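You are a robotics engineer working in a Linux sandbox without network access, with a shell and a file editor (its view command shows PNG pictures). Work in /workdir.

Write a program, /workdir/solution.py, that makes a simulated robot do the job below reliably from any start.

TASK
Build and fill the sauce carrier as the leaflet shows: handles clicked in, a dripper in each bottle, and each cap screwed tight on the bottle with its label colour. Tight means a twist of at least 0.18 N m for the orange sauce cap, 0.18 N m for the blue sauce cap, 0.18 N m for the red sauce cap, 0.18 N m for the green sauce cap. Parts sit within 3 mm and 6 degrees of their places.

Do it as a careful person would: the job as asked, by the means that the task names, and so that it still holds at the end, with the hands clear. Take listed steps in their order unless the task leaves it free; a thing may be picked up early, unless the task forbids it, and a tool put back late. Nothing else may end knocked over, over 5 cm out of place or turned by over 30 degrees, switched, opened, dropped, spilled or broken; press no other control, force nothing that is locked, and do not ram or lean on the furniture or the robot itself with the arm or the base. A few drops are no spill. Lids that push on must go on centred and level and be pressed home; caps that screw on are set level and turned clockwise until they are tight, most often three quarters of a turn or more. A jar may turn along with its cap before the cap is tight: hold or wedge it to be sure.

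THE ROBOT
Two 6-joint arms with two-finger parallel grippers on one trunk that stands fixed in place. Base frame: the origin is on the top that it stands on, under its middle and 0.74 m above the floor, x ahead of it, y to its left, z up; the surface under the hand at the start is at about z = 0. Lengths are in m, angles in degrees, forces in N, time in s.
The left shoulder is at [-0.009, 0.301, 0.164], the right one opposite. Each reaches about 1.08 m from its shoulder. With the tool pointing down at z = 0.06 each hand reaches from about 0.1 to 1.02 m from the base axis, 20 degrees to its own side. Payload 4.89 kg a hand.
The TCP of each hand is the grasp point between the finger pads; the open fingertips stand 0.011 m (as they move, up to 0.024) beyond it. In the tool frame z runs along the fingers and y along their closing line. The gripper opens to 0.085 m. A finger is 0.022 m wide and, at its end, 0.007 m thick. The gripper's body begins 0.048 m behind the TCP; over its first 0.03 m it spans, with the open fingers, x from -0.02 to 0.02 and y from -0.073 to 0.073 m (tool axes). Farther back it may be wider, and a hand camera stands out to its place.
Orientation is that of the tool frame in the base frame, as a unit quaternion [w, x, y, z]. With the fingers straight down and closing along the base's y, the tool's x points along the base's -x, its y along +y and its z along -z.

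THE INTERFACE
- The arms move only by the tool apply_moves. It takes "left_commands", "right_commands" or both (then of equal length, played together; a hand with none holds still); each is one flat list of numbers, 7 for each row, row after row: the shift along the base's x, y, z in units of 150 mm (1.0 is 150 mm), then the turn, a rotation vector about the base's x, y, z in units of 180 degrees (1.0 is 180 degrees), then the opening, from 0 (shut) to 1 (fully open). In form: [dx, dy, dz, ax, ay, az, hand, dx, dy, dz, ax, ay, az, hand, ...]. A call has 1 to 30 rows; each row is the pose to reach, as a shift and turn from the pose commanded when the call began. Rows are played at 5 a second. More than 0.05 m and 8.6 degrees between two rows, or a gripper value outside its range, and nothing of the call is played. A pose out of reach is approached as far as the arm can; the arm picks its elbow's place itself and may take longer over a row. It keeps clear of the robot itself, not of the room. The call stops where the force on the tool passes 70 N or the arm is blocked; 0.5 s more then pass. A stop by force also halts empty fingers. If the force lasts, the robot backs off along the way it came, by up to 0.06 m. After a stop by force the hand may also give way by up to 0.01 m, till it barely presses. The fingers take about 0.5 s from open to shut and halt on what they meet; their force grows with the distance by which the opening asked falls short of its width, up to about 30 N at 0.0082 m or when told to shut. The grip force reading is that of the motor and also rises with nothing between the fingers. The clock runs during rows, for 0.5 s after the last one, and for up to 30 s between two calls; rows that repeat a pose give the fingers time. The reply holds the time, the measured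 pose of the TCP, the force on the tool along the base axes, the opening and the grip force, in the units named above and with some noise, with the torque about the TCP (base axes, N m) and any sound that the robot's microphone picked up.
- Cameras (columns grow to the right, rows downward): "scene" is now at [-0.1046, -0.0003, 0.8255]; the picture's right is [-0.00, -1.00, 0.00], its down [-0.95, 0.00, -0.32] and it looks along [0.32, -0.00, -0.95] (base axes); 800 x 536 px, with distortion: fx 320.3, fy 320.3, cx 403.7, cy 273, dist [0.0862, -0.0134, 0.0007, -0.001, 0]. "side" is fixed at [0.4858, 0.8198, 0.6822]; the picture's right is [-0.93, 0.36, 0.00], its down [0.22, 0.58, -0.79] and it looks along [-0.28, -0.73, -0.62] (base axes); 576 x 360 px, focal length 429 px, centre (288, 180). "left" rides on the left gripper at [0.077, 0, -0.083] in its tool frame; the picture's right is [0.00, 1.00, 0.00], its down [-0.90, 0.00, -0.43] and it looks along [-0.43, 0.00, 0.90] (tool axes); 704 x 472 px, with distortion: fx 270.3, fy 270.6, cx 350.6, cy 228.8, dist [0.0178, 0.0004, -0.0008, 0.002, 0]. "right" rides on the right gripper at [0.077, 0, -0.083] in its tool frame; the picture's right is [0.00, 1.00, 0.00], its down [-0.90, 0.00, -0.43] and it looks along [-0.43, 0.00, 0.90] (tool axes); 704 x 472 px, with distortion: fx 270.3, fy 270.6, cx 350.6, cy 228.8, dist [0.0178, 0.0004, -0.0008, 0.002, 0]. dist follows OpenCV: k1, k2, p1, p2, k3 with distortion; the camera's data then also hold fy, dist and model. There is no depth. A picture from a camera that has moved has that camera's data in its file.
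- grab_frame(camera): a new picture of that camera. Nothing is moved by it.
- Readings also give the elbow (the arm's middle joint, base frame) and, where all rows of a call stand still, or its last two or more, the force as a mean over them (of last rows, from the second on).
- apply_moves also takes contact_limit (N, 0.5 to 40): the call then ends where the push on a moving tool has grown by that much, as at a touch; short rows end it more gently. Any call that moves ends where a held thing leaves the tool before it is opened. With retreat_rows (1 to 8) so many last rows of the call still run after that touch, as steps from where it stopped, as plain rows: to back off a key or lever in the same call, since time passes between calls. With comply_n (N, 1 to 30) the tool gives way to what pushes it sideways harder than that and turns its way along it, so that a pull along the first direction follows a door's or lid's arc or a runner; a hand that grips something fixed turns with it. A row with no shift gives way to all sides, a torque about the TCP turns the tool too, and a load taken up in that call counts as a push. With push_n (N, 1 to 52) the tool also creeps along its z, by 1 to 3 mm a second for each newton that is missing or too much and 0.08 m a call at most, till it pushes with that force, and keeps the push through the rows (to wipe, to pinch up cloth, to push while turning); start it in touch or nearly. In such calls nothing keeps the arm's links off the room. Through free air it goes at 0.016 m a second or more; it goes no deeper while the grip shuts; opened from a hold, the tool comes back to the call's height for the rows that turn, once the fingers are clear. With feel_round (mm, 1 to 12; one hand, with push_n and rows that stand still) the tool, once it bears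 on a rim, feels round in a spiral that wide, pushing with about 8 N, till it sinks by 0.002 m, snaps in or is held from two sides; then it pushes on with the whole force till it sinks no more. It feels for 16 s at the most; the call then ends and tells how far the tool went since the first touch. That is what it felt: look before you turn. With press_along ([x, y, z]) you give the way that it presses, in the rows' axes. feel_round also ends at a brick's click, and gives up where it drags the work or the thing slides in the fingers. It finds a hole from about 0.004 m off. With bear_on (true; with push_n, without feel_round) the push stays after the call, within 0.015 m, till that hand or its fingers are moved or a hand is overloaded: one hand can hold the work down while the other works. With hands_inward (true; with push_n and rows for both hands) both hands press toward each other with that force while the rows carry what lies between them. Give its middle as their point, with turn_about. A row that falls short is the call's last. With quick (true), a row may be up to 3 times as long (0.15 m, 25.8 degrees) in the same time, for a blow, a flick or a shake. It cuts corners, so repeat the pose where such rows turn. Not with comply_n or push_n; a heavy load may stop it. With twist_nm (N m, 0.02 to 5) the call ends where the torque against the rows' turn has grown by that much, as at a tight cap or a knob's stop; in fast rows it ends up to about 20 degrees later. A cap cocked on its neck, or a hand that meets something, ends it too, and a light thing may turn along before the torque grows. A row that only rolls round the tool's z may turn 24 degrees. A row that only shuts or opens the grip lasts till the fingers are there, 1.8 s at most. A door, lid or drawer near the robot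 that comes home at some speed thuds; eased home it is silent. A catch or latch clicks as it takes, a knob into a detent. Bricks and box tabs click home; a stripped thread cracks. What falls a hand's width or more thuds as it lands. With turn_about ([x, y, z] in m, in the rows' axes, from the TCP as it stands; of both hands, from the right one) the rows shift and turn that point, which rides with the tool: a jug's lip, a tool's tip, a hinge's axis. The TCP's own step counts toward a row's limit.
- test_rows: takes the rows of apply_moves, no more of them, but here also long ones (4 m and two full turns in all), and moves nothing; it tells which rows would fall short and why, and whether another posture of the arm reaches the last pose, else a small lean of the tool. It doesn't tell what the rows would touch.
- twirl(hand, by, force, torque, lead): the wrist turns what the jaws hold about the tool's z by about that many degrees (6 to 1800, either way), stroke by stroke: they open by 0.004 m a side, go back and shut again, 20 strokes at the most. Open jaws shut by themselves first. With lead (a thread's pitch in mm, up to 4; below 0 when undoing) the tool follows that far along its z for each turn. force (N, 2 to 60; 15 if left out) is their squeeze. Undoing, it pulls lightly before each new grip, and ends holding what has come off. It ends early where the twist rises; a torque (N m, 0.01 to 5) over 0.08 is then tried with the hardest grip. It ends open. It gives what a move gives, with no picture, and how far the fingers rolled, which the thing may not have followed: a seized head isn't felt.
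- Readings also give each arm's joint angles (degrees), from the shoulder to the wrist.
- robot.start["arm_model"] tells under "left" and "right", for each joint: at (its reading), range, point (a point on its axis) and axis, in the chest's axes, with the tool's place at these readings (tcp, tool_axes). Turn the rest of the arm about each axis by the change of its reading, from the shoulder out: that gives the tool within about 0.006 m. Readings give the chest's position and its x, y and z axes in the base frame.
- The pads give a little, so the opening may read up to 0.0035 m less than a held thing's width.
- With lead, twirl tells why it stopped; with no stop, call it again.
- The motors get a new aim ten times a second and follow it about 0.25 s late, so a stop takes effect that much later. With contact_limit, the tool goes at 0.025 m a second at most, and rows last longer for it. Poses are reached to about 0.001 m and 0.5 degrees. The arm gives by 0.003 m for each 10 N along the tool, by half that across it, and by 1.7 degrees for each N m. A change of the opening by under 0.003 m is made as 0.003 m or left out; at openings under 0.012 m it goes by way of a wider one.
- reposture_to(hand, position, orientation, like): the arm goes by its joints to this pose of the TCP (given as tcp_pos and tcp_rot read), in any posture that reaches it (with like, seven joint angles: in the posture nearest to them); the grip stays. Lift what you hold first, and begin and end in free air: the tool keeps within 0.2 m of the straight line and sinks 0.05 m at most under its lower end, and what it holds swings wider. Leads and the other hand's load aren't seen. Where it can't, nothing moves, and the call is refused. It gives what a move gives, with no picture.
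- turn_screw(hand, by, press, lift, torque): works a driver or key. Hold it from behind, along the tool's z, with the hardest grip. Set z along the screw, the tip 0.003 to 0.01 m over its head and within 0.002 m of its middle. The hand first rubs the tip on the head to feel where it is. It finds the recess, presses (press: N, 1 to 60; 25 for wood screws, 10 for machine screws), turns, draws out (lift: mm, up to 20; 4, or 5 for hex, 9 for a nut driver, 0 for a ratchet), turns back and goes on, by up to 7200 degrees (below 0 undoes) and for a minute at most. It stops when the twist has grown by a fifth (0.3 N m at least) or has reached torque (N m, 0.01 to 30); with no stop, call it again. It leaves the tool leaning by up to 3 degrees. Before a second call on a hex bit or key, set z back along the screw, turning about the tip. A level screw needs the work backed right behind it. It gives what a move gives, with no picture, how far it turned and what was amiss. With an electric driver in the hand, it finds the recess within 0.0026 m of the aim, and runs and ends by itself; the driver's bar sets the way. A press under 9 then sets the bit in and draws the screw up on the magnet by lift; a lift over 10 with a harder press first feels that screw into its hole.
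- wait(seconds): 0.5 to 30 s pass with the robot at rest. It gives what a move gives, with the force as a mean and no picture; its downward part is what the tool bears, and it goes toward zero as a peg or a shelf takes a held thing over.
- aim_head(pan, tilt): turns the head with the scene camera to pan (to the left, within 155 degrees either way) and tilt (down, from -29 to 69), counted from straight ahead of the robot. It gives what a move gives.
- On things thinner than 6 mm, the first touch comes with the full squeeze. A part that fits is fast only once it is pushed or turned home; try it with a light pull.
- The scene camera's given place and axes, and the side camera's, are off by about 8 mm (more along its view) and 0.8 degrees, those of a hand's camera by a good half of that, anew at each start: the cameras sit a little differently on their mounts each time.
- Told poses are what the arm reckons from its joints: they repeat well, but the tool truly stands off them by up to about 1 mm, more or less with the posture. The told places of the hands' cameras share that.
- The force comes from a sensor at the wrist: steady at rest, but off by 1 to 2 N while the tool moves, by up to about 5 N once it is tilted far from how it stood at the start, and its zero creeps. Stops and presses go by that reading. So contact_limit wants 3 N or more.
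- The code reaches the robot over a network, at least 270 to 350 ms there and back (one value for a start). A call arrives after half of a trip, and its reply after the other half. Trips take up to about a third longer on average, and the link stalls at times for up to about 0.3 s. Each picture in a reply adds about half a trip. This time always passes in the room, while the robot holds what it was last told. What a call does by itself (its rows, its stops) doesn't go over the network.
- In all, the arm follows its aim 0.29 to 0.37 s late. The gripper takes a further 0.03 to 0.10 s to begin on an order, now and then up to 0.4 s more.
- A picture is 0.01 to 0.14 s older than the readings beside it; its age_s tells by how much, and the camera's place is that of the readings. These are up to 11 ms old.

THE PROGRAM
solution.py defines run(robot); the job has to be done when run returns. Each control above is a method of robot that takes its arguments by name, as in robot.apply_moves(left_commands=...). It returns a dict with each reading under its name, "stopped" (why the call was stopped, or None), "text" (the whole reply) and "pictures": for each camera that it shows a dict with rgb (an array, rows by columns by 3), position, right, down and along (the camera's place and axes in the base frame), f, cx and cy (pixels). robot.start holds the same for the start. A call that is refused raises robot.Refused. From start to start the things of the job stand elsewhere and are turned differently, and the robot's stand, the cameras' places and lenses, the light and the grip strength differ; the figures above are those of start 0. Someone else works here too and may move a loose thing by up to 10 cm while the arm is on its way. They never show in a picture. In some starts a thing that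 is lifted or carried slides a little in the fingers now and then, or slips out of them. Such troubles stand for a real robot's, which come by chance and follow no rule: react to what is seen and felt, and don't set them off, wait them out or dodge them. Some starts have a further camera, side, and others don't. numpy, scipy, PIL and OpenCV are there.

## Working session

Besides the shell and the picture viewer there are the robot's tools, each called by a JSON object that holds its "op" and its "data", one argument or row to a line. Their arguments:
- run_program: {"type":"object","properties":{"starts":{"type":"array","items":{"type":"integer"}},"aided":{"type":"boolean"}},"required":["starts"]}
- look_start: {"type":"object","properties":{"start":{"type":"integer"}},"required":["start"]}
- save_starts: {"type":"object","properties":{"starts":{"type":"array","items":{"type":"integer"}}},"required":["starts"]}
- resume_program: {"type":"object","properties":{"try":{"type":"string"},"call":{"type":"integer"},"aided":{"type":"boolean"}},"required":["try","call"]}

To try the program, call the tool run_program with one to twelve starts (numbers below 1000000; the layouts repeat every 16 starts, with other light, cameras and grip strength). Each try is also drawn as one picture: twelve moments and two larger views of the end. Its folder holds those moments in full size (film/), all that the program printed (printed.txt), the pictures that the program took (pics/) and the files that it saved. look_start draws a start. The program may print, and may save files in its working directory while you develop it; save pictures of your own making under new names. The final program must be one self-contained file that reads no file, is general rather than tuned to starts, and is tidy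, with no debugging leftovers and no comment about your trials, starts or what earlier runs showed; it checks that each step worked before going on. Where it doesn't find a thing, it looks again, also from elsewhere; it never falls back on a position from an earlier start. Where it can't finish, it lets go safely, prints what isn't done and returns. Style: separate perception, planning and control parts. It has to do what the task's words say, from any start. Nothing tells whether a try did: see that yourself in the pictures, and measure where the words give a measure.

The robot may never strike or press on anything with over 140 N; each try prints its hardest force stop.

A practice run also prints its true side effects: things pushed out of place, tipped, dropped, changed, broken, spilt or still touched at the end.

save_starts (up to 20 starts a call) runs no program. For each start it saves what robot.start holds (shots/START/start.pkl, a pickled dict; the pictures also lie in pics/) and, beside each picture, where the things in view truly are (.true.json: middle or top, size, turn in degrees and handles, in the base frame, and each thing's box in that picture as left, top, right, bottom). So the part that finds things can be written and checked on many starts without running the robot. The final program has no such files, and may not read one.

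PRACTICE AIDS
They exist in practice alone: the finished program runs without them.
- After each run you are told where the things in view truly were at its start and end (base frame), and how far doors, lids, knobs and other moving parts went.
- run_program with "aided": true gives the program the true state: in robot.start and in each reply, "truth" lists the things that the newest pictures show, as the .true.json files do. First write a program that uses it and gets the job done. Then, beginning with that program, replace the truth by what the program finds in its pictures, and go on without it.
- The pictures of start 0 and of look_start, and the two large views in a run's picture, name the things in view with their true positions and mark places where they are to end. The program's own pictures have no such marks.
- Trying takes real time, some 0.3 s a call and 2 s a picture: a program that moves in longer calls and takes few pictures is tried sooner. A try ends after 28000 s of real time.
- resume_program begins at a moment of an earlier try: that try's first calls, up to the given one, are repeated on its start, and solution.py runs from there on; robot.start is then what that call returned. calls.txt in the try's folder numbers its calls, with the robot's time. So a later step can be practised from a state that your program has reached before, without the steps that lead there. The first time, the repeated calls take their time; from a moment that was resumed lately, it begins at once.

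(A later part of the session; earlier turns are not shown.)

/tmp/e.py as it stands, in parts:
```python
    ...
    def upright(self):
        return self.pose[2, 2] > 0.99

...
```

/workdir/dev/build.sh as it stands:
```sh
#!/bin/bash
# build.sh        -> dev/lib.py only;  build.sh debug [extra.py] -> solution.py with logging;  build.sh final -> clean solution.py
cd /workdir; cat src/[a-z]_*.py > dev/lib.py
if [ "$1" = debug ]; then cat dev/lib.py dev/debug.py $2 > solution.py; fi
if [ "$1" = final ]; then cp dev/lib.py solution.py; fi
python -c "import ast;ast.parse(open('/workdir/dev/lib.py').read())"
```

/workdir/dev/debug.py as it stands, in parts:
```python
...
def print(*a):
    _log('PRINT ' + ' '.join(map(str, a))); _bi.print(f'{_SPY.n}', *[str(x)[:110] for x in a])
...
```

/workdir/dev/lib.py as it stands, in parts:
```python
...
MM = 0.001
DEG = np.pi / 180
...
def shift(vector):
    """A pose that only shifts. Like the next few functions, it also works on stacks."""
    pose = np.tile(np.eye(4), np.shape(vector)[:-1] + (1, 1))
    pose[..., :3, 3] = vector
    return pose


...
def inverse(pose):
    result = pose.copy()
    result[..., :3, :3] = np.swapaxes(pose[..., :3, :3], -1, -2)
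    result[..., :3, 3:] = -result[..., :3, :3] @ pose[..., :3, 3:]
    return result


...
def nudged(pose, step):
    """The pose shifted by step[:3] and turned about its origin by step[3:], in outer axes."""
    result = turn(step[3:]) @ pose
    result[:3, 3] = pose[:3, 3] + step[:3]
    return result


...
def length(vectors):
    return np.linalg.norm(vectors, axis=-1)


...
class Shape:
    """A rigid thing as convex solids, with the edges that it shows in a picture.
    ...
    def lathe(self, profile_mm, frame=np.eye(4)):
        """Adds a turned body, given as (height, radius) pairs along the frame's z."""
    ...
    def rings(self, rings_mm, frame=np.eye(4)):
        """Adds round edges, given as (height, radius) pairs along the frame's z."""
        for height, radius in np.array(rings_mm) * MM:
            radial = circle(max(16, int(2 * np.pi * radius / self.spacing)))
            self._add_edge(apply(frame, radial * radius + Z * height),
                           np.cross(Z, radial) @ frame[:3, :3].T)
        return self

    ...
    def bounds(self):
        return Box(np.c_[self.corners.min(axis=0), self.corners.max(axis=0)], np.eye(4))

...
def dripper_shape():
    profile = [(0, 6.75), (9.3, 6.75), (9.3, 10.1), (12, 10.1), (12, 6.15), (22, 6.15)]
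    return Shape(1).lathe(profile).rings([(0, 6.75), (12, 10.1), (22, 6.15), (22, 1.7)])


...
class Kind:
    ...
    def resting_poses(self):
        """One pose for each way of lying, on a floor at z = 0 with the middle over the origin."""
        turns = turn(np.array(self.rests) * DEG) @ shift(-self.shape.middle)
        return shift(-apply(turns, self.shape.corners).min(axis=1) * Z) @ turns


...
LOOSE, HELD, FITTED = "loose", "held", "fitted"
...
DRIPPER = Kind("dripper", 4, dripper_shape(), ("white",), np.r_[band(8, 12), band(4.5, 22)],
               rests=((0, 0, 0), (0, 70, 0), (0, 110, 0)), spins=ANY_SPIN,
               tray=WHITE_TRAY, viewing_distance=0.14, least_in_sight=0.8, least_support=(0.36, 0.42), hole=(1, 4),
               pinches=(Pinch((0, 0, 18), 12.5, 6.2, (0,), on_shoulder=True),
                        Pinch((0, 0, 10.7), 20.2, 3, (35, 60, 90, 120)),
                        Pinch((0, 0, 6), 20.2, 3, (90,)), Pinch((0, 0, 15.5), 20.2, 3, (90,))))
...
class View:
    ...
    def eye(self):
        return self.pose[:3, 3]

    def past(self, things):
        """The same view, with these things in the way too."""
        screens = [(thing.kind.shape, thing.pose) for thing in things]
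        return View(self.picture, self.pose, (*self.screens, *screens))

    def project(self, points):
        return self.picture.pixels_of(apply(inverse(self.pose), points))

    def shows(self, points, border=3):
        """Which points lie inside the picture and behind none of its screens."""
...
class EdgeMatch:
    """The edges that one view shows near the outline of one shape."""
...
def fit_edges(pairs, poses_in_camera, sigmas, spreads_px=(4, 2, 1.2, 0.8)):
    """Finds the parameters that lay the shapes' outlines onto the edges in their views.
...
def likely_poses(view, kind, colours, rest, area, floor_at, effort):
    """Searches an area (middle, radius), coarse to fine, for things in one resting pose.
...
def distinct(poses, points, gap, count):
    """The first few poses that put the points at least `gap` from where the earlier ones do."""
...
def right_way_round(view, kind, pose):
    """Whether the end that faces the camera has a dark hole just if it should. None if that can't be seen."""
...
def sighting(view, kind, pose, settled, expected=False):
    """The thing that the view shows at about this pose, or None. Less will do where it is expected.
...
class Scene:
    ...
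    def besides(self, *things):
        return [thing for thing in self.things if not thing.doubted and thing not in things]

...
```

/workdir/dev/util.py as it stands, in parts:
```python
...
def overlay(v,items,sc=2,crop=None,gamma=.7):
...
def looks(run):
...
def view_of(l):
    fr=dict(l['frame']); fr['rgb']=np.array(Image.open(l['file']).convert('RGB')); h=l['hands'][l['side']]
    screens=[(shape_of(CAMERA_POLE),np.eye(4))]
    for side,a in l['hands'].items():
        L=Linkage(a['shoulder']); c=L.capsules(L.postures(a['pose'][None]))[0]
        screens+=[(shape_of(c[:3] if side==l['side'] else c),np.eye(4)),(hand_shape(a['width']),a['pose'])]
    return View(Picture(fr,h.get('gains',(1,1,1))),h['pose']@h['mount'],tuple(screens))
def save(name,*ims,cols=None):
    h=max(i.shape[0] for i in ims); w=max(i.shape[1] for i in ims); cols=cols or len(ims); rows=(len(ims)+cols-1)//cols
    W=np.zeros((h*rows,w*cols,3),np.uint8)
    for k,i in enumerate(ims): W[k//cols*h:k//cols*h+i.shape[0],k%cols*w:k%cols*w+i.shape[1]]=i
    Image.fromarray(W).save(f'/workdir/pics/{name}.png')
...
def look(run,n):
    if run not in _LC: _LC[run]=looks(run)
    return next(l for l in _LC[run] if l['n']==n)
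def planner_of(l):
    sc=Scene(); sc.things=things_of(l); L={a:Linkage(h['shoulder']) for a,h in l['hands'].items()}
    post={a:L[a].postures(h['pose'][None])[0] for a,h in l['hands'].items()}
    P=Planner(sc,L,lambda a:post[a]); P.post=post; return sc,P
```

```bash
cd /workdir
cat > dev/tmp.py <<'E'
from util import *
import time
for n in (339,341,373,393,395,405,407,419,421,474,476):
    try: l=look('028_start68',n)
    except StopIteration: continue
    v=view_of(l); sc,P=planner_of(l)
    sc.things=[t for t in sc.things if not (t.kind is DRIPPER and t.state==LOOSE)]
    cv=v.past(sc.besides()); p=np.array([.394,-.181,0.014])
    print(n,'dist %.3f'%length(p-v.eye))
    for rest in DRIPPER.resting_poses:
        t0=time.time(); poses=likely_poses(cv,DRIPPER,DRIPPER.colours,rest,(p,.02),sc.floor_at,2e6)
        out=[]
        for pose in distinct(poses,DRIPPER.shape.bounds.corners,4*MM,3):
            h=DRIPPER.hole; DRIPPER.hole=(); s=sighting(cv,DRIPPER,pose,sc.settled); DRIPPER.hole=h
            if s: out.append((round(s.support,2),np.round(s.middle*1000).tolist(),np.round(s.pose[:3,2],2).tolist(),right_way_round(cv,DRIPPER,s.pose)))
        print('   ',np.round(rest[2,2],2),len(poses),out,'%.2fs'%(time.time()-t0))
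E
dev/build.sh; cd dev && python tmp.py
```

```text
339 dist 0.274
    1.0 132 [] 0.13s
    0.34 1000 [(np.float64(0.42), [391.0, -179.0, 14.0], [0.06, -0.94, 0.33], None)] 0.32s
    -0.34 1000 [(np.float64(0.43), [391.0, -179.0, 14.0], [0.0, 0.93, -0.37], None)] 0.30s
341 dist 0.368
    1.0 0 [] 0.03s
    0.34 0 [] 0.00s
    -0.34 0 [] 0.00s
373 dist 0.265
    1.0 135 [] 0.11s
    0.34 1000 [] 0.30s
    -0.34 1000 [(np.float64(0.44), [389.0, -180.0, 14.0], [-0.01, 0.93, -0.37], None)] 0.29s
393 dist 0.249
    1.0 111 [(np.float64(0.38), [390.0, -185.0, 15.0], [0.0, 0.0, 1.0], False)] 0.12s
    0.34 1000 [] 0.31s
    -0.34 1000 [] 0.31s
395 dist 0.196
    1.0 100 [] 0.12s
    0.34 1000 [] 0.33s
    -0.34 1000 [] 0.32s
405 dist 0.197
    1.0 88 [(np.float64(0.37), [400.0, -182.0, 15.0], [0.0, 0.0, 1.0], False)] 0.12s
    0.34 1000 [] 0.31s
    -0.34 1000 [(np.float64(0.5), [398.0, -179.0, 14.0], [-0.13, 0.92, -0.37], True), (np.float64(0.5), [398.0, -179.0, 14.0], [-0.16, 0.92, -0.37], True), (np.float64(0.43), [398.0, -179.0, 14.0], [-0.25, 0.9, -0.37], True)] 0.31s
407 dist 0.195
    1.0 91 [] 0.11s
    0.34 1000 [] 0.31s
    -0.34 1000 [] 0.33s
419 dist 0.273
    1.0 117 [] 0.13s
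    0.34 1000 [(np.float64(0.49), [400.0, -180.0, 14.0], [0.21, -0.92, 0.33], None), (np.float64(0.48), [400.0, -180.0, 14.0], [0.26, -0.91, 0.33], None)] 0.34s
    -0.34 1000 [(np.float64(0.43), [401.0, -182.0, 14.0], [-0.28, 0.89, -0.37], None)] 0.33s
421 dist 0.235
    1.0 73 [(np.float64(0.38), [401.0, -186.0, 15.0], [0.0, 0.0, 1.0], False)] 0.12s
    0.34 1000 [] 0.31s
    -0.34 1000 [] 0.30s
474 dist 0.231
    1.0 98 [(np.float64(0.36), [401.0, -189.0, 15.0], [0.0, 0.0, 1.0], False)] 0.12s
    0.34 1000 [(np.float64(0.44), [399.0, -184.0, 14.0], [0.29, -0.9, 0.33], False)] 0.36s
    -0.34 1000 [(np.float64(0.44), [399.0, -183.0, 14.0], [-0.25, 0.9, -0.37], True)] 0.34s
476 dist 0.196
    1.0 82 [] 0.12s
    0.34 1000 [] 0.30s
    -0.34 1000 [] 0.30s
```

```bash
cd /workdir && cat src/d_vision.py | sed -n 1,215p; ls -d runs/*_start{4,20,36,52,68} 2>/dev/null | while read d; do ls $d/looks.pkl 2>/dev/null; done
```

```text
# ======================================================================================
# Perception: pictures, and fitting a shape's edges to them
# ======================================================================================

NOMINAL_MOUNT = shift([0.077, 0, -0.083]) @ turn(Y * -25.5 * DEG) @ turn(Z * 90 * DEG)

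PAD_TINT = (0.11, 0.125)

# Ranges of hue (degrees), saturation and brightness (relative to the picture's).
COLOUR_RANGES = {
    "walnut": ((-25, 30), (0.10, 0.62), (0.2, 0.95)),
    "slate": ((130, 260), (0.02, 0.42), (0.5, 1.6)),
    "white": ((0, 360), (0, 0.32), (0.72, 9)),
    "wood": ((18, 44), (0.25, 0.9), (0.45, 1.7)),
    "orange": ((15, 38), (0.2, 0.92), (0.5, 9)),
    "red": ((-15, 21), (0.4, 1), (0.35, 9)),
    "green": ((43, 165), (0.16, 1), (0.3, 9)),
    "blue": ((200, 245), (0.3, 1), (0.25, 9)),
}


def sample(image, pixels, method=cv2.INTER_LINEAR):
    """Reads an image at any array of (column, row) positions; outside it reads zero."""
    count = pixels[..., 0].size
    padded = np.zeros((count // 1024 + 1, 1024, 2), np.float32)
    padded.reshape(-1, 2)[:count] = pixels.reshape(-1, 2)
    values = cv2.remap(image, padded, None, method).reshape(padded.size // 2, -1)
    return values[:count].reshape(pixels.shape[:-1] + image.shape[2:])


def trust_in(contrast):
    return contrast ** 2 / (contrast ** 2 + 0.04 ** 2)


class Picture:
    """What a camera delivered: its lens, and the edges and colours in the image."""

    def __init__(self, frame, gains=(1, 1, 1)):
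        self.focal = np.array([frame["f"], frame.get("fy", frame["f"])])
        self.centre = np.array([frame["cx"], frame["cy"]])
        self.distortion = np.asarray(frame.get("dist", np.zeros(5)), float)
        self.rgb = cv2.GaussianBlur(np.float32(np.multiply(frame["rgb"], gains)), (0, 0), 0.7)
        self.size = np.array(self.rgb.shape[1::-1])
        self.slopes = [cv2.Scharr(self.rgb, -1, *order, scale=1 / 32) for order in ((1, 0), (0, 1))]
        self.level = cv2.GaussianBlur(self.rgb.mean(axis=2), (0, 0), 4) + 40

    def pixels_of(self, local):
        """Projects points that are given in the camera's frame."""
        depth = np.maximum(local[..., 2], 0.005)
        x, y = local[..., 0] / depth, local[..., 1] / depth
        k1, k2, p1, p2, _ = self.distortion
        r2 = np.minimum(x * x + y * y, 3.5)
        scale = 1 + k1 * r2 + k2 * r2 * r2 + np.clip(2 * p1 * y + 2 * p2 * x, -0.1, 0.1)
        return np.stack([x * scale + p2 * r2, y * scale + p1 * r2], -1) * self.focal + self.centre

    def edge_strength(self, pixels, normals):
        """The change of colour per pixel across and along the given edges."""
        dx, dy = (sample(slope, pixels, cv2.INTER_CUBIC) for slope in self.slopes)
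        nx, ny = normals[..., :1], normals[..., 1:]
        return length(dx * nx + dy * ny), length(dy * nx - dx * ny)

    def edges(self):
        """The pixels on edges, with the edges' directions and how far they are trusted."""
        dx, dy = self.slopes
        xx, xy, yy = (np.einsum("ijk,ijk->ij", *pair) for pair in ((dx, dx), (dx, dy), (dy, dy)))
        contrast = np.sqrt(np.hypot(xx - yy, 2 * xy)) / self.level
        strong = contrast > 0.015
        pixels = np.argwhere(strong)[:, ::-1]
        angles = 0.5 * np.arctan2(2 * xy[strong], (xx - yy)[strong])
        across = np.c_[np.cos(angles), np.sin(angles)]
        peak = contrast[strong] >= np.maximum(sample(contrast, pixels + across),
                                              sample(contrast, pixels - across))
        return pixels[peak], angles[peak] + np.pi / 2, trust_in(contrast[strong][peak])

    @cached_property
    def nearness(self):
        """How near an edge lies, by coarseness (0 to 3), direction (0 to 7), row and column."""
        pixels, angles, trust = self.edges()
        maps = np.zeros((4, 8, *self.size[::-1]), np.uint8)
        for index in range(8):
            lines = np.zeros(self.size[::-1], np.float32)
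            apart = np.abs(wrapped(2 * angles - index * np.pi / 4)) / 2
            lines[pixels[:, 1], pixels[:, 0]] = trust * np.clip(2 - apart / (15 * DEG), 0, 1)
            fine = cv2.convertScaleAbs(cv2.GaussianBlur(lines, (0, 0), 1.6), alpha=4 * 255)
            for coarseness, size in enumerate((1, 3, 7, 15)):
                maps[coarseness, index] = cv2.dilate(fine, np.ones((size, size), np.uint8))
        return maps

    def rough_support(self, points, tangents, poses_in_camera, coarseness=0):
        """How well edges back up each outline point (columns) in each of many poses (rows)."""
        pixels = self.pixels_of(apply(poses_in_camera, points))
        along = self.pixels_of(apply(poses_in_camera, points + MM * tangents)) - pixels
        direction = np.round(np.arctan2(along[..., 1], along[..., 0]) * 8 / np.pi).astype(int) % 8
        column, row = np.moveaxis(np.clip(np.round(pixels), 0, self.size - 1).astype(int), -1, 0)
        return self.nearness[coarseness, direction, row, column] / 255, pixels

    @cached_property
    def colour_masks(self):
        hue, saturation, value = cv2.split(cv2.cvtColor(self.rgb, cv2.COLOR_RGB2HSV))
        value /= np.percentile(value[::4, ::4], 70)
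        return {name: ((hue - h0) % 360 <= h1 - h0) & (s0 <= saturation) & (saturation <= s1)
                & (v0 <= value) & (value <= v1)
                for name, ((h0, h1), (s0, s1), (v0, v1)) in COLOUR_RANGES.items()}

    def has_colour(self, colours, pixels):
        mask = np.any([self.colour_masks[colour] for colour in colours], axis=0)
        return sample(mask.astype(np.uint8), pixels, cv2.INTER_NEAREST) > 0


@dataclass
class View:
    """A picture, its camera's pose, and the (shape, pose) pairs known to be in the way."""
    picture: Picture
    pose: np.ndarray
    screens: tuple = ()

    @property
    def eye(self):
        return self.pose[:3, 3]

    def past(self, things):
        """The same view, with these things in the way too."""
        screens = [(thing.kind.shape, thing.pose) for thing in things]
        return View(self.picture, self.pose, (*self.screens, *screens))

    def project(self, points):
        return self.picture.pixels_of(apply(inverse(self.pose), points))

    def shows(self, points, border=3):
        """Which points lie inside the picture and behind none of its screens."""
        pixels = self.project(points)
        seen = np.all((pixels >= border) & (pixels < self.picture.size - border), axis=-1)
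        seen &= (points - self.eye) @ self.pose[:3, 2] > 0.02
        short_of_points = points + 2.5 * MM * unit(self.eye - points)
        for shape, pose in self.screens:
            back = inverse(pose)
            seen[seen] = ~shape.hides(apply(back, self.eye), apply(back, short_of_points[seen]), MM)
        return seen

    @cached_property
    def open_pixels(self):
        """A map of the pixels that no screen covers, for quick tests. Flat screens don't count."""
        mask = np.ones(self.picture.size[::-1], np.uint8)
        for shape, pose in self.screens:
            for corners in (apply(pose, solid.corners) for solid in shape.solids):
                if corners[:, 2].max() > 0.025 and ((corners - self.eye) @ self.pose[:3, 2]).max() > 0:
                    pixels = np.clip(self.project(corners), -2e4, 2e4).astype(np.int32)
                    cv2.fillConvexPoly(mask, cv2.convexHull(pixels), 0)
        return mask

    def share(self, values, pixels, least=0.6):
        """The mean of each row's values at open pixels; it fades as fewer than `least` are open."""
        seen = sample(self.open_pixels, pixels, cv2.INTER_NEAREST)
        return (values * seen).mean(axis=-1) / np.maximum(seen.mean(axis=-1), least)


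class EdgeMatch:
    """The edges that one view shows near the outline of one shape."""

    STEP = 0.5

    def __init__(self, view, shape, pose, spread_px):
        points, tangents = shape.outline(apply(inverse(pose), view.eye))
        seen = view.shows(apply(pose, points))
        self.picture, self.points, self.spread = view.picture, points[seen], spread_px
        self.in_sight = seen.mean()
        self.pixels = view.project(apply(pose, self.points))
        along = view.project(apply(pose, self.points + tangents[seen] * shape.spacing)) - self.pixels
        self.weights = np.minimum(length(along) / 3, 1)
        self.normals = unit(along[:, ::-1] * [-1, 1])
        reach = np.ceil(2.5 * spread_px) + 1
        steps = np.arange(-reach, reach + self.STEP, self.STEP)
        probes = self.pixels[:, None] + steps[:, None] * self.normals[:, None]
        across, beside = view.picture.edge_strength(probes, self.normals[:, None])
        before, here, after = across[:, :-2], across[:, 1:-1], across[:, 2:]
        peak = (here > before) & (here >= after) & (here > 2 * beside[:, 1:-1])
        bend = np.where(peak, before - 2 * here + after, -1)
        self.offsets = steps[1:-1] + peak * self.STEP * 0.5 * (before - after) / bend
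        self.trust = trust_in(peak * here / sample(view.picture.level, self.pixels)[:, None])

    def moved(self, pose_in_camera):
        """How far each outline point moves across its edge if the shape has this pose."""
        pixels = self.picture.pixels_of(apply(pose_in_camera, self.points))
        return np.sum((pixels - self.pixels) * self.normals, axis=1)

    def pull(self, moved=0.0):
        """For each point: how far the likely edge lies off, and how well it is supported."""
        gaps = self.offsets - np.reshape(moved, (-1, 1))
        likelihood = self.trust * np.exp(-0.5 * (gaps / self.spread) ** 2)
        sharp = likelihood ** 2
        return (sharp * gaps).sum(axis=1) / (sharp.sum(axis=1) + 1e-12), likelihood.max(axis=1)

    @property
    def mean_support(self):
        return self.weights @ self.pull()[1] / (self.weights.sum() + 1)

    @property
    def support(self):
        return support_of([self])


def support_of(matches):
    """The share of the outlines in sight that lies on edges, in the direction where it is least."""
    whole, backed = np.eye(2), np.zeros((2, 2))
    for match in matches:
        weighted = match.normals.T * match.weights
        whole += weighted @ match.normals
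        backed += weighted * match.pull()[1] @ match.normals
    return np.linalg.eigvals(np.linalg.solve(whole, backed)).real.min()


def fit_edges(pairs, poses_in_camera, sigmas, spreads_px=(4, 2, 1.2, 0.8)):
    """Finds the parameters that lay the shapes' outlines onto the edges in their views.
runs/017_start4/looks.pkl
runs/019_start36/looks.pkl
runs/020_start36/looks.pkl
runs/021_start36/looks.pkl
runs/022_start20/looks.pkl
runs/022_start36/looks.pkl
runs/024_start36/looks.pkl
runs/026_start52/looks.pkl
runs/028_start68/looks.pkl
```

```bash
cd /workdir && cat > dev/t_drip.py <<'E'
from util import *
import lib
# support of lying / upright drippers at their true poses, for variants of the shape
profile = [(0, 6.75), (9.3, 6.75), (9.3, 10.1), (12, 10.1), (12, 6.15), (22, 6.15)]
V={'now':dripper_shape(),
   '+ring':Shape(1).lathe(profile).rings([(0, 6.75),(9.3,10.1), (12, 10.1), (22, 6.15), (22, 1.7)])}
rows=[]
for run in ('019_start36','020_start36','022_start20','022_start36','026_start52','028_start68'):
    for l in looks(run):
        if not l['file']: continue
        for t in l['truth']:
            if 'dripper' in t['name'] and t.get('tilt',0)>50 and t['centre'][2]<.02:
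                h=l['hands'][l['side']]; eye=(h['pose']@h['mount'])[:3,3]; p=np.array(t['centre'])
                if length(p-eye)>.308: continue
                try: v=view_of(l); sc,P=planner_of(l)
                except Exception as e: continue
                sc.things=[x for x in sc.things if not (x.kind is DRIPPER and x.state==LOOSE)]
                cv=v.past(sc.besides())
                if not cv.shows(p[None])[0]: continue
                res=[]
                ls,hl=DRIPPER.least_support,DRIPPER.hole
                for name,sh in V.items():
                    DRIPPER.shape=sh; DRIPPER.hole=()
                    best=[]
                    for rest in DRIPPER.resting_poses:
                        poses=likely_poses(cv,DRIPPER,DRIPPER.colours,rest,(p,.008),sc.floor_at,2e6)
                        DRIPPER.least_support=(0,0)
                        ss=[sighting(cv,DRIPPER,q,sc.settled) for q in distinct(poses,sh.bounds.corners,4*MM,3)]
                        DRIPPER.least_support=ls
                        s=max(filter(None,ss),key=lambda s:s.support,default=None)
                        DRIPPER.hole=hl
                        best.append('%.2f%s'%(s.support,{True:'T',False:'F',None:'?'}[right_way_round(cv,DRIPPER,s.pose)]) if s else '  -  ')
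                        DRIPPER.hole=()
                    res.append(' '.join(best))
                DRIPPER.hole=hl
                print(run,l['n'],'d%.2f'%length(p-eye),'tilt',t['tilt'],' | '.join(res),flush=True)
E
cd dev && timeout 500 python t_drip.py
```

```text
019_start36 20 d0.29 tilt 108 0.19? 0.30? 0.25? | 0.17? 0.20? 0.19?
019_start36 33 d0.29 tilt 108 0.36? 0.30? 0.29? | 0.34? 0.54? 0.42?
019_start36 201 d0.20 tilt 108 0.17F 0.20?   -   |   -   0.10?   -  
019_start36 225 d0.29 tilt 108 0.33? 0.32? 0.36? | 0.28? 0.32? 0.36?
019_start36 234 d0.28 tilt 108 0.34? 0.25? 0.38? | 0.25? 0.32? 0.30?
019_start36 277 d0.20 tilt 108 0.27F 0.41? 0.42T | 0.32F 0.44F 0.48T
019_start36 285 d0.19 tilt 109 0.33F 0.38F 0.41T | 0.37F 0.42F 0.45T
019_start36 295 d0.23 tilt 109 0.27F 0.31F 0.42T | 0.29F 0.38F 0.44T
019_start36 303 d0.22 tilt 109 0.30F 0.29F 0.42T | 0.30F 0.38F 0.42T
020_start36 20 d0.29 tilt 108 0.15? 0.32? 0.24? | 0.14? 0.23? 0.19?
020_start36 34 d0.29 tilt 108   -   0.42? 0.25? | 0.41? 0.42? 0.39?
020_start36 604 d0.20 tilt 108   -   0.34?   -   |   -   0.38?   -  
020_start36 625 d0.30 tilt 108   -     -     -   |   -     -     -  
020_start36 630 d0.29 tilt 108 0.36? 0.25? 0.37? | 0.32? 0.26? 0.37?
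020_start36 668 d0.18 tilt 108 0.33F 0.44? 0.47T | 0.29F 0.42F 0.46T
020_start36 677 d0.17 tilt 108 0.30F 0.43? 0.47T | 0.24F 0.36F 0.48T
020_start36 744 d0.19 tilt 108 0.34F 0.46F 0.55T | 0.34T 0.49F 0.51T
020_start36 748 d0.19 tilt 108 0.30F 0.33F 0.26T | 0.27F 0.30F 0.29T
020_start36 768 d0.20 tilt 68 0.25F 0.31F 0.54F | 0.28F 0.27F 0.53F
022_start20 118 d0.29 tilt 108   -     -     -   |   -     -     -  
022_start20 126 d0.29 tilt 108   -     -     -   |   -     -     -  
022_start20 195 d0.19 tilt 108   -   0.41? 0.28? |   -   0.41? 0.22T
022_start20 221 d0.31 tilt 108   -     -     -   |   -     -     -  
022_start20 228 d0.30 tilt 108 0.26? 0.30? 0.20? | 0.31? 0.26? 0.20?
022_start20 262 d0.21 tilt 108 0.31F 0.41F 0.43T | 0.33F 0.47F 0.49T
022_start20 272 d0.20 tilt 108 0.33T 0.36F 0.38T | 0.34F 0.41F 0.43T
022_start20 275 d0.28 tilt 108 0.37? 0.31? 0.38? | 0.35? 0.33T 0.38?
022_start20 287 d0.25 tilt 108 0.24F 0.36F 0.39T | 0.27F 0.43F 0.49T
022_start20 297 d0.24 tilt 109 0.22F 0.35F 0.32T | 0.26F 0.39F 0.31T
022_start20 309 d0.29 tilt 109 0.22? 0.31? 0.34? | 0.23? 0.39? 0.42?
022_start20 318 d0.29 tilt 109 0.19? 0.29? 0.32? | 0.24? 0.35? 0.37?
022_start20 332 d0.19 tilt 109 0.23F 0.35F 0.40T | 0.24F 0.38F 0.42T
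022_start20 351 d0.18 tilt 68 0.38F 0.60T 0.40F | 0.38F 0.54T 0.42F
022_start36 20 d0.29 tilt 108 0.17? 0.30? 0.29? | 0.17? 0.30? 0.40?
022_start36 33 d0.29 tilt 108 0.36? 0.40? 0.49? | 0.35? 0.55? 0.49?
022_start36 190 d0.20 tilt 108   -   0.42?   -   |   -   0.40? 0.17?
022_start36 209 d0.29 tilt 108 0.30? 0.30? 0.35? | 0.27? 0.31? 0.34?
022_start36 214 d0.28 tilt 108 0.32? 0.28? 0.34? | 0.31? 0.29? 0.30?
022_start36 253 d0.19 tilt 108 0.33F 0.39F 0.41T | 0.34F 0.43F 0.45T
022_start36 265 d0.18 tilt 108 0.33F 0.38? 0.44T | 0.27F 0.43F 0.47T
022_start36 268 d0.30 tilt 108   -     -     -   |   -     -     -  
022_start36 298 d0.23 tilt 108 0.27F 0.30F 0.39T | 0.29F 0.36F 0.40T
022_start36 307 d0.22 tilt 109 0.29F 0.32F 0.40T | 0.29F 0.39F 0.44T
022_start36 320 d0.19 tilt 109 0.25F 0.37? 0.39T | 0.22F 0.42F 0.48T
022_start36 340 d0.19 tilt 68 0.43F 0.46T 0.36F | 0.40F 0.48T 0.40F
026_start52 33 d0.28 tilt 108 0.40? 0.41? 0.52? | 0.37? 0.47? 0.48?
026_start52 207 d0.19 tilt 109 0.15F 0.36? 0.36? |   -   0.17? 0.33?
026_start52 218 d0.23 tilt 109 0.18F 0.12? 0.37? | 0.21F 0.36? 0.38?
026_start52 297 d0.24 tilt 109 0.22F   -   0.20T | 0.23F 0.21T   -  
026_start52 308 d0.23 tilt 109   -   0.19T   -   | 0.21T 0.23T   -  
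026_start52 319 d0.19 tilt 109 0.29F 0.24? 0.31? | 0.24F 0.28? 0.31?
026_start52 324 d0.25 tilt 109 0.22F 0.14F 0.30? | 0.24F 0.28? 0.30?
026_start52 338 d0.24 tilt 109 0.23F 0.13F 0.29? | 0.24F 0.25? 0.29?
026_start52 349 d0.30 tilt 109 0.19? 0.21? 0.21? | 0.18? 0.14? 0.23?
026_start52 358 d0.30 tilt 110 0.13? 0.16? 0.37? | 0.17? 0.23? 0.34?
026_start52 369 d0.24 tilt 110 0.27F 0.50? 0.57T | 0.31F 0.50? 0.60T
026_start52 375 d0.19 tilt 110 0.24F 0.40F 0.39T | 0.20F 0.41F 0.43T
026_start52 396 d0.19 tilt 68 0.43F 0.50T 0.35F | 0.42F 0.53T 0.45F
028_start68 91 d0.26 tilt 109 0.22F 0.17F 0.19F | 0.20F 0.14F 0.11T
028_start68 98 d0.26 tilt 109 0.21F 0.22?   -   | 0.18F 0.18F 0.06T
028_start68 112 d0.24 tilt 109 0.25F 0.22F 0.13? | 0.23F 0.17F   -  
028_start68 124 d0.23 tilt 109 0.29F 0.14F   -   | 0.24F 0.25?   -  
028_start68 134 d0.30 tilt 109 0.20? 0.14? 0.28? | 0.10? 0.15? 0.23?
028_start68 142 d0.29 tilt 109 0.19? 0.21? 0.28? | 0.20? 0.21? 0.21?
028_start68 192 d0.18 tilt 109 0.10T 0.18? 0.06T | 0.11F 0.16?   -  
028_start68 200 d0.17 tilt 110 0.15T 0.15? 0.15T |   -   0.08?   -  
028_start68 266 d0.23 tilt 110 0.21F 0.21? 0.31F | 0.17F 0.18? 0.21?
028_start68 276 d0.22 tilt 110 0.19F 0.24? 0.21T | 0.17F 0.24? 0.25?
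028_start68 287 d0.26 tilt 110 0.20F 0.24T 0.23? | 0.21F 0.23T 0.24?
028_start68 300 d0.25 tilt 111 0.23F 0.20T 0.22T | 0.23F 0.24T 0.25?
028_start68 324 d0.31 tilt 111 0.17? 0.14? 0.16? | 0.18? 0.12? 0.14?
028_start68 339 d0.27 tilt 111 0.26? 0.42? 0.43? | 0.28? 0.43? 0.47?
028_start68 373 d0.27 tilt 111 0.23F 0.36? 0.44? | 0.25F 0.45? 0.53?
028_start68 393 d0.25 tilt 111 0.38F 0.36F 0.40T | 0.38F 0.42F 0.46T
028_start68 395 d0.20 tilt 111 0.29F 0.37F 0.40T | 0.33F 0.43F 0.42T
028_start68 405 d0.20 tilt 111 0.37F 0.41F 0.50T | 0.38F 0.46F 0.50T
028_start68 407 d0.20 tilt 111 0.32F 0.41F 0.39T | 0.31F 0.45F 0.47T
028_start68 417 d0.20 tilt 113 0.31F 0.37F 0.48T | 0.34F 0.43F 0.47T
028_start68 419 d0.27 tilt 113 0.36? 0.48? 0.43? | 0.37? 0.43? 0.49?
028_start68 421 d0.23 tilt 113 0.38F 0.38F 0.42T | 0.34F 0.43F 0.46T
028_start68 457 d0.29 tilt 113 0.27? 0.47? 0.39? | 0.21? 0.46? 0.39?
028_start68 474 d0.23 tilt 113 0.36F 0.44F 0.44T | 0.33F 0.43F 0.48T
028_start68 476 d0.20 tilt 113 0.14F 0.19T 0.41? | 0.17F 0.35? 0.41?
028_start68 478 d0.23 tilt 113 0.23F 0.26F 0.45? | 0.22F 0.41? 0.42?
028_start68 480 d0.30 tilt 113   -     -     -   |   -     -     -  
028_start68 484 d0.28 tilt 113 0.28? 0.16? 0.29? | 0.29? 0.25? 0.33?
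028_start68 487 d0.30 tilt 113   -   0.25?   -   |   -   0.24?   -  
028_start68 532 d0.24 tilt 113 0.21F 0.14T 0.35? | 0.18F 0.32? 0.34?
028_start68 534 d0.30 tilt 113 0.27? 0.20? 0.34? | 0.25? 0.19? 0.41?
028_start68 542 d0.30 tilt 113 0.31? 0.45? 0.47? | 0.30? 0.50? 0.53?
028_start68 590 d0.27 tilt 113 0.33T 0.28? 0.37? | 0.38T 0.37? 0.38?
028_start68 592 d0.19 tilt 113 0.30T 0.45F 0.37T | 0.32T 0.45F 0.52T
028_start68 619 d0.29 tilt 113 0.31? 0.33? 0.28? | 0.33? 0.43? 0.32?
```

```bash
cd /workdir && cat > dev/tmp.py <<'E'
from util import *
profile = [(0, 6.75), (9.3, 6.75), (9.3, 10.1), (12, 10.1), (12, 6.15), (22, 6.15)]
sh=Shape(1).lathe(profile).rings([(0, 6.75),(9.3,10.1), (12, 10.1), (22, 6.15), (22, 1.7)])
DRIPPER.shape=sh; DRIPPER.hole=(); ims=[]; obs=[]
for run,n in (('028_start68',395),('028_start68',407),('028_start68',476),('020_start36',677),('020_start36',668),('022_start20',351),('026_start52',319),('026_start52',375),('022_start36',320),('022_start36',265),('022_start20',332),('026_start52',396)):
    l=look(run,n); v=view_of(l); sc,P=planner_of(l)
    t=[t for t in l['truth'] if 'dripper' in t['name'] and t.get('tilt',0)>50][0]; p=np.array(t['centre'])
    sc.things=[x for x in sc.things if not (x.kind is DRIPPER and x.state==LOOSE)]; cv=v.past(sc.besides())
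    rest=DRIPPER.resting_poses[1+(t['tilt']>90)]
    poses=likely_poses(cv,DRIPPER,DRIPPER.colours,rest,(p,.008),sc.floor_at,2e6)
    ls=DRIPPER.least_support; DRIPPER.least_support=(0,0)
    s=max(filter(None,[sighting(cv,DRIPPER,q,sc.settled) for q in distinct(poses,sh.bounds.corners,4*MM,6)]),key=lambda s:s.support); DRIPPER.least_support=ls
    x,y=v.project(p[None])[0].astype(int); c=(x-22,y-22,x+22,y+22)
    ims+= [overlay(v,[],6,c,1),overlay(v,[(sh,s.pose)],6,c,1)]; print(run,n,round(s.support,2),(p-s.middle)*1000)
    obs.append((cv,sh,s.pose))
save('a',*ims,cols=6)
E
cd dev && python tmp.py
```

```text
028_start68 395 0.42 [-0.67  0.8   0.25]
028_start68 407 0.47 [-0.56  0.32  0.25]
028_start68 476 0.41 [-1.25  0.15  0.17]
020_start36 677 0.48 [-0.15  0.73  0.25]
020_start36 668 0.46 [-0.93  0.16  0.25]
022_start20 351 0.54 [ 0.18  0.54 -0.07]
026_start52 319 0.31 [-1.78  1.2   0.25]
026_start52 375 0.43 [-0.73  1.12  0.25]
022_start36 320 0.49 [0.   0.75 0.25]
022_start36 265 0.47 [-0.86  0.32  0.25]
022_start20 332 0.43 [0.2  1.2  0.25]
026_start52 396 0.53 [-1.31  0.15 -0.07]
```

View /workdir/pics/a.png

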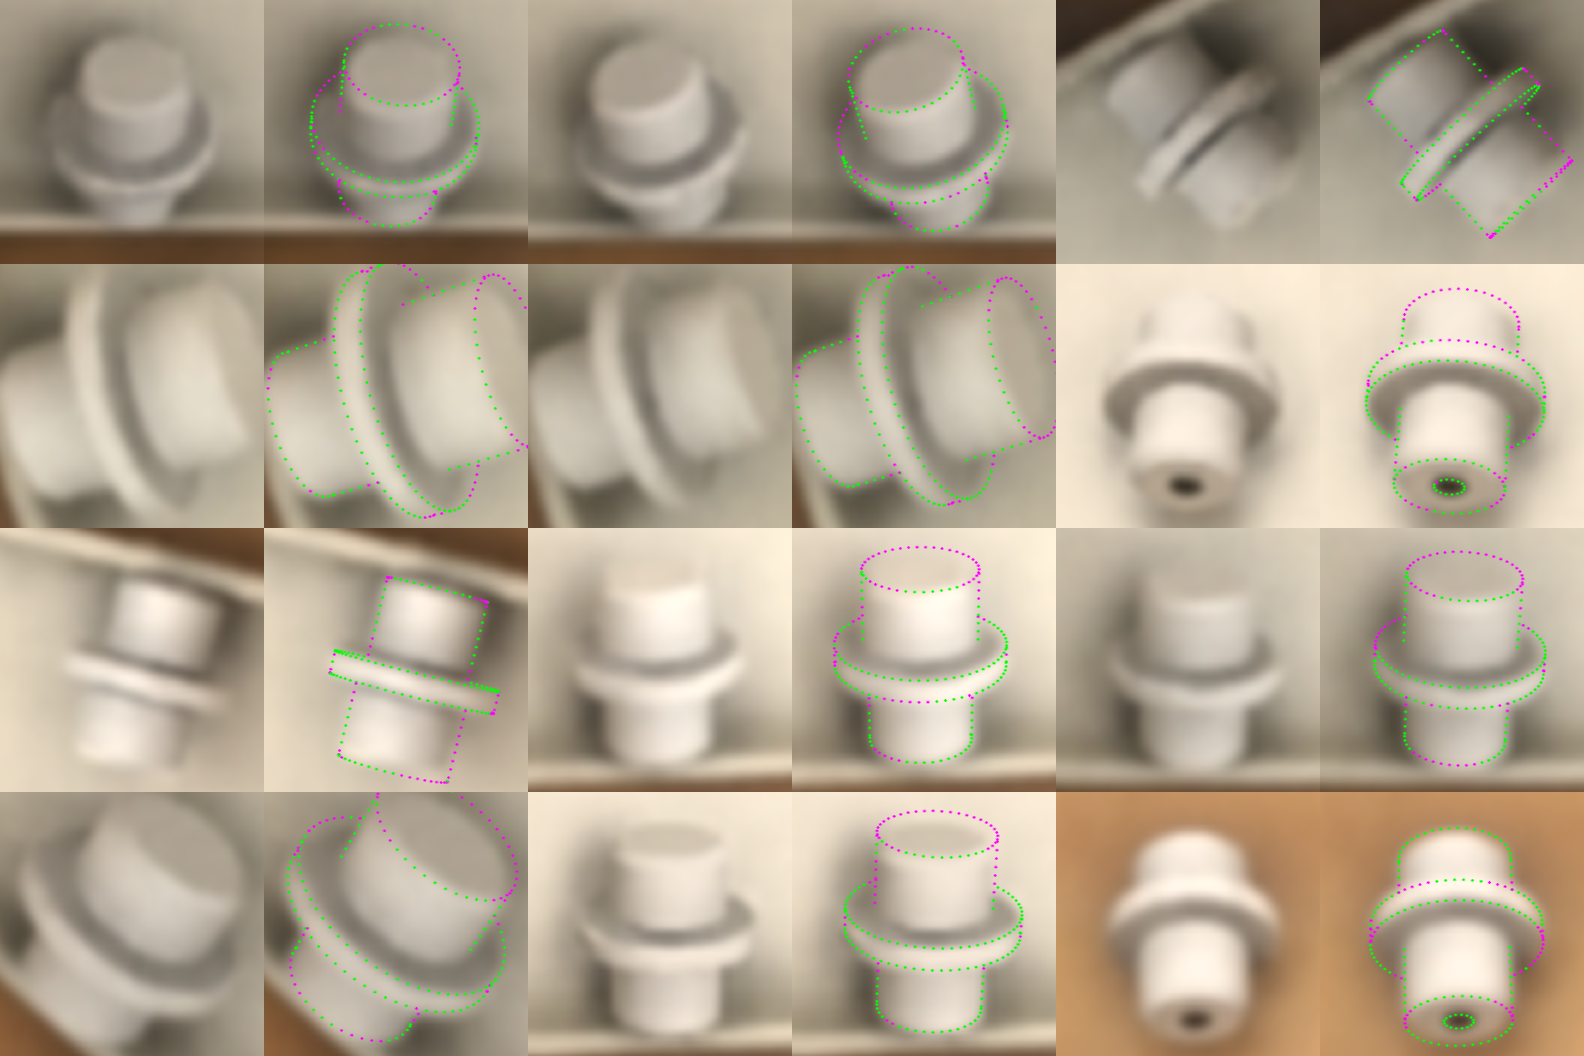

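```bash
cd /workdir && cat >> dev/tmp.py <<'E'
from scipy.optimize import minimize
def mk(x):
    z0,r0,r1,z1,rf,z2,r2,r3,z3=x
    pr=[(z0,r0),(z1,r1),(z1,rf),(z2,rf),(z2,r2),(z3,r3)]
    return Shape(1).lathe(pr).rings([(z0,r0),(z1,rf),(z2,rf),(z3,r3),(z3,1.7)])
def score(x):
    s=mk(x); return np.mean([EdgeMatch(v,s,P,1).mean_support for v,_,P in obs])
x=np.array([0,6.75,6.75,9.3,10.1,12,6.15,6.15,22.])
for it in range(4):
    for k in range(9):
        c=[x+np.eye(9)[k]*d for d in (0,-.5,-.2,.2,.5)]; x=max(c,key=score)
    s=mk(x)
    obs=[(v,s,nudged(P,fit_edges([(v,s)],lambda st:[inverse(v.pose)@nudged(P,st)],[MM,MM,0,0,0,2*DEG],(1.2,.8)))) for v,_,P in obs]
    print(x,score(x),np.round([EdgeMatch(v,s,P,1).support for v,_,P in obs],2))
E
cd dev && python tmp.py | tail -4
```

```text
[ 0.    6.25  6.75  9.3  10.1  12.2   6.35  6.15 22.  ] 0.5696695022324065 [0.49 0.51 0.45 0.51 0.53 0.56 0.32 0.47 0.51 0.52 0.45 0.56]
[ 0.5   5.75  6.75  9.1   9.9  12.4   6.15  6.15 22.  ] 0.5995241421650327 [0.52 0.52 0.42 0.53 0.56 0.57 0.37 0.52 0.53 0.55 0.48 0.6 ]
[ 0.5   5.75  6.75  9.1   9.9  12.4   6.15  5.95 22.2 ] 0.6005117190560949 [0.52 0.51 0.42 0.51 0.56 0.59 0.38 0.52 0.52 0.54 0.48 0.6 ]
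[ 0.3   5.75  6.75  9.3   9.7  12.4   6.15  5.95 22.4 ] 0.6064830140452999 [0.52 0.54 0.43 0.5  0.57 0.57 0.38 0.51 0.53 0.55 0.5  0.6 ]
```

```bash
cd /workdir && cat > dev/t_drip2.py <<'E'
from util import *
# upright drippers: support, bias and hole test for two shapes
old=[(0, 6.75), (9.3, 6.75), (9.3, 10.1), (12, 10.1), (12, 6.15), (22, 6.15)]
new=[(0, 5.9), (9.2, 6.75), (9.2, 10), (12.2, 10), (12.2, 6.15), (22, 6.05)]
V={'old':Shape(1).lathe(old).rings([(0, 6.75), (12, 10.1), (22, 6.15), (22, 1.7)]),
   'new':Shape(1).lathe(new).rings([(0, 5.9),(9.2,10), (12.2, 10), (22, 6.05), (22, 1.7)])}
R=[]; DRIPPER.least_support=(0,0)
for run in sorted(glob.glob('/workdir/runs/028_*')):
    run=run.split('/')[-1]
    for l in looks(run):
        if not l['file']: continue
        h=l['hands'][l['side']]; eye=(h['pose']@h['mount'])[:3,3]
        ts=[t for t in l['truth'] if 'dripper' in t['name'] and t.get('tilt',0)<5 and t['centre'][2]<.02 and length(t['centre']-eye)<.308]
        if not ts: continue
        v=view_of(l); sc,P=planner_of(l)
        cv=v.past([x for x in sc.besides() if not (x.kind is DRIPPER and x.state==LOOSE)])
        for t in ts:
            p=np.array(t['centre']); row=[length(p-eye)]
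            if not cv.shows(p[None])[0]: continue
            for sh in V.values():
                DRIPPER.shape=sh; s=sighting(cv,DRIPPER,shift(p-.011*Z),sc.settled)
                if s: row+=[s.support,length((s.middle-p)[:2])*1000,{True:1,False:0,None:np.nan}[right_way_round(cv,DRIPPER,s.pose)]]
            if len(row)==7: R.append(row)
R=np.array(R)
for lo,hi in (0,.21),(.21,.262),(.262,.31):
    r=R[(R[:,0]>=lo)&(R[:,0]<hi)]
    for k,n in enumerate(V): print(lo,hi,len(r),n,'sup',np.percentile(r[:,1+3*k],[2,10,50,90]),'err',np.percentile(r[:,2+3*k],[50,90]),'hole',np.nanmean(r[:,3+3*k]) if hi<.3 else '')
E
cd dev && timeout 550 python t_drip2.py
```

```text
0 0.21 106 old sup [0.37 0.41 0.52 0.67] err [0.54 1.16] hole 1.0
0 0.21 106 new sup [0.36 0.42 0.55 0.69] err [0.49 1.17] hole 1.0
0.21 0.262 75 old sup [0.28 0.35 0.44 0.55] err [0.71 1.41] hole 1.0
0.21 0.262 75 new sup [0.3  0.35 0.47 0.6 ] err [0.56 1.3 ] hole 1.0
0.262 0.31 101 old sup [0.3  0.34 0.44 0.59] err [0.89 1.99] hole 
0.262 0.31 101 new sup [0.29 0.35 0.44 0.59] err [0.91 2.21] hole 
```

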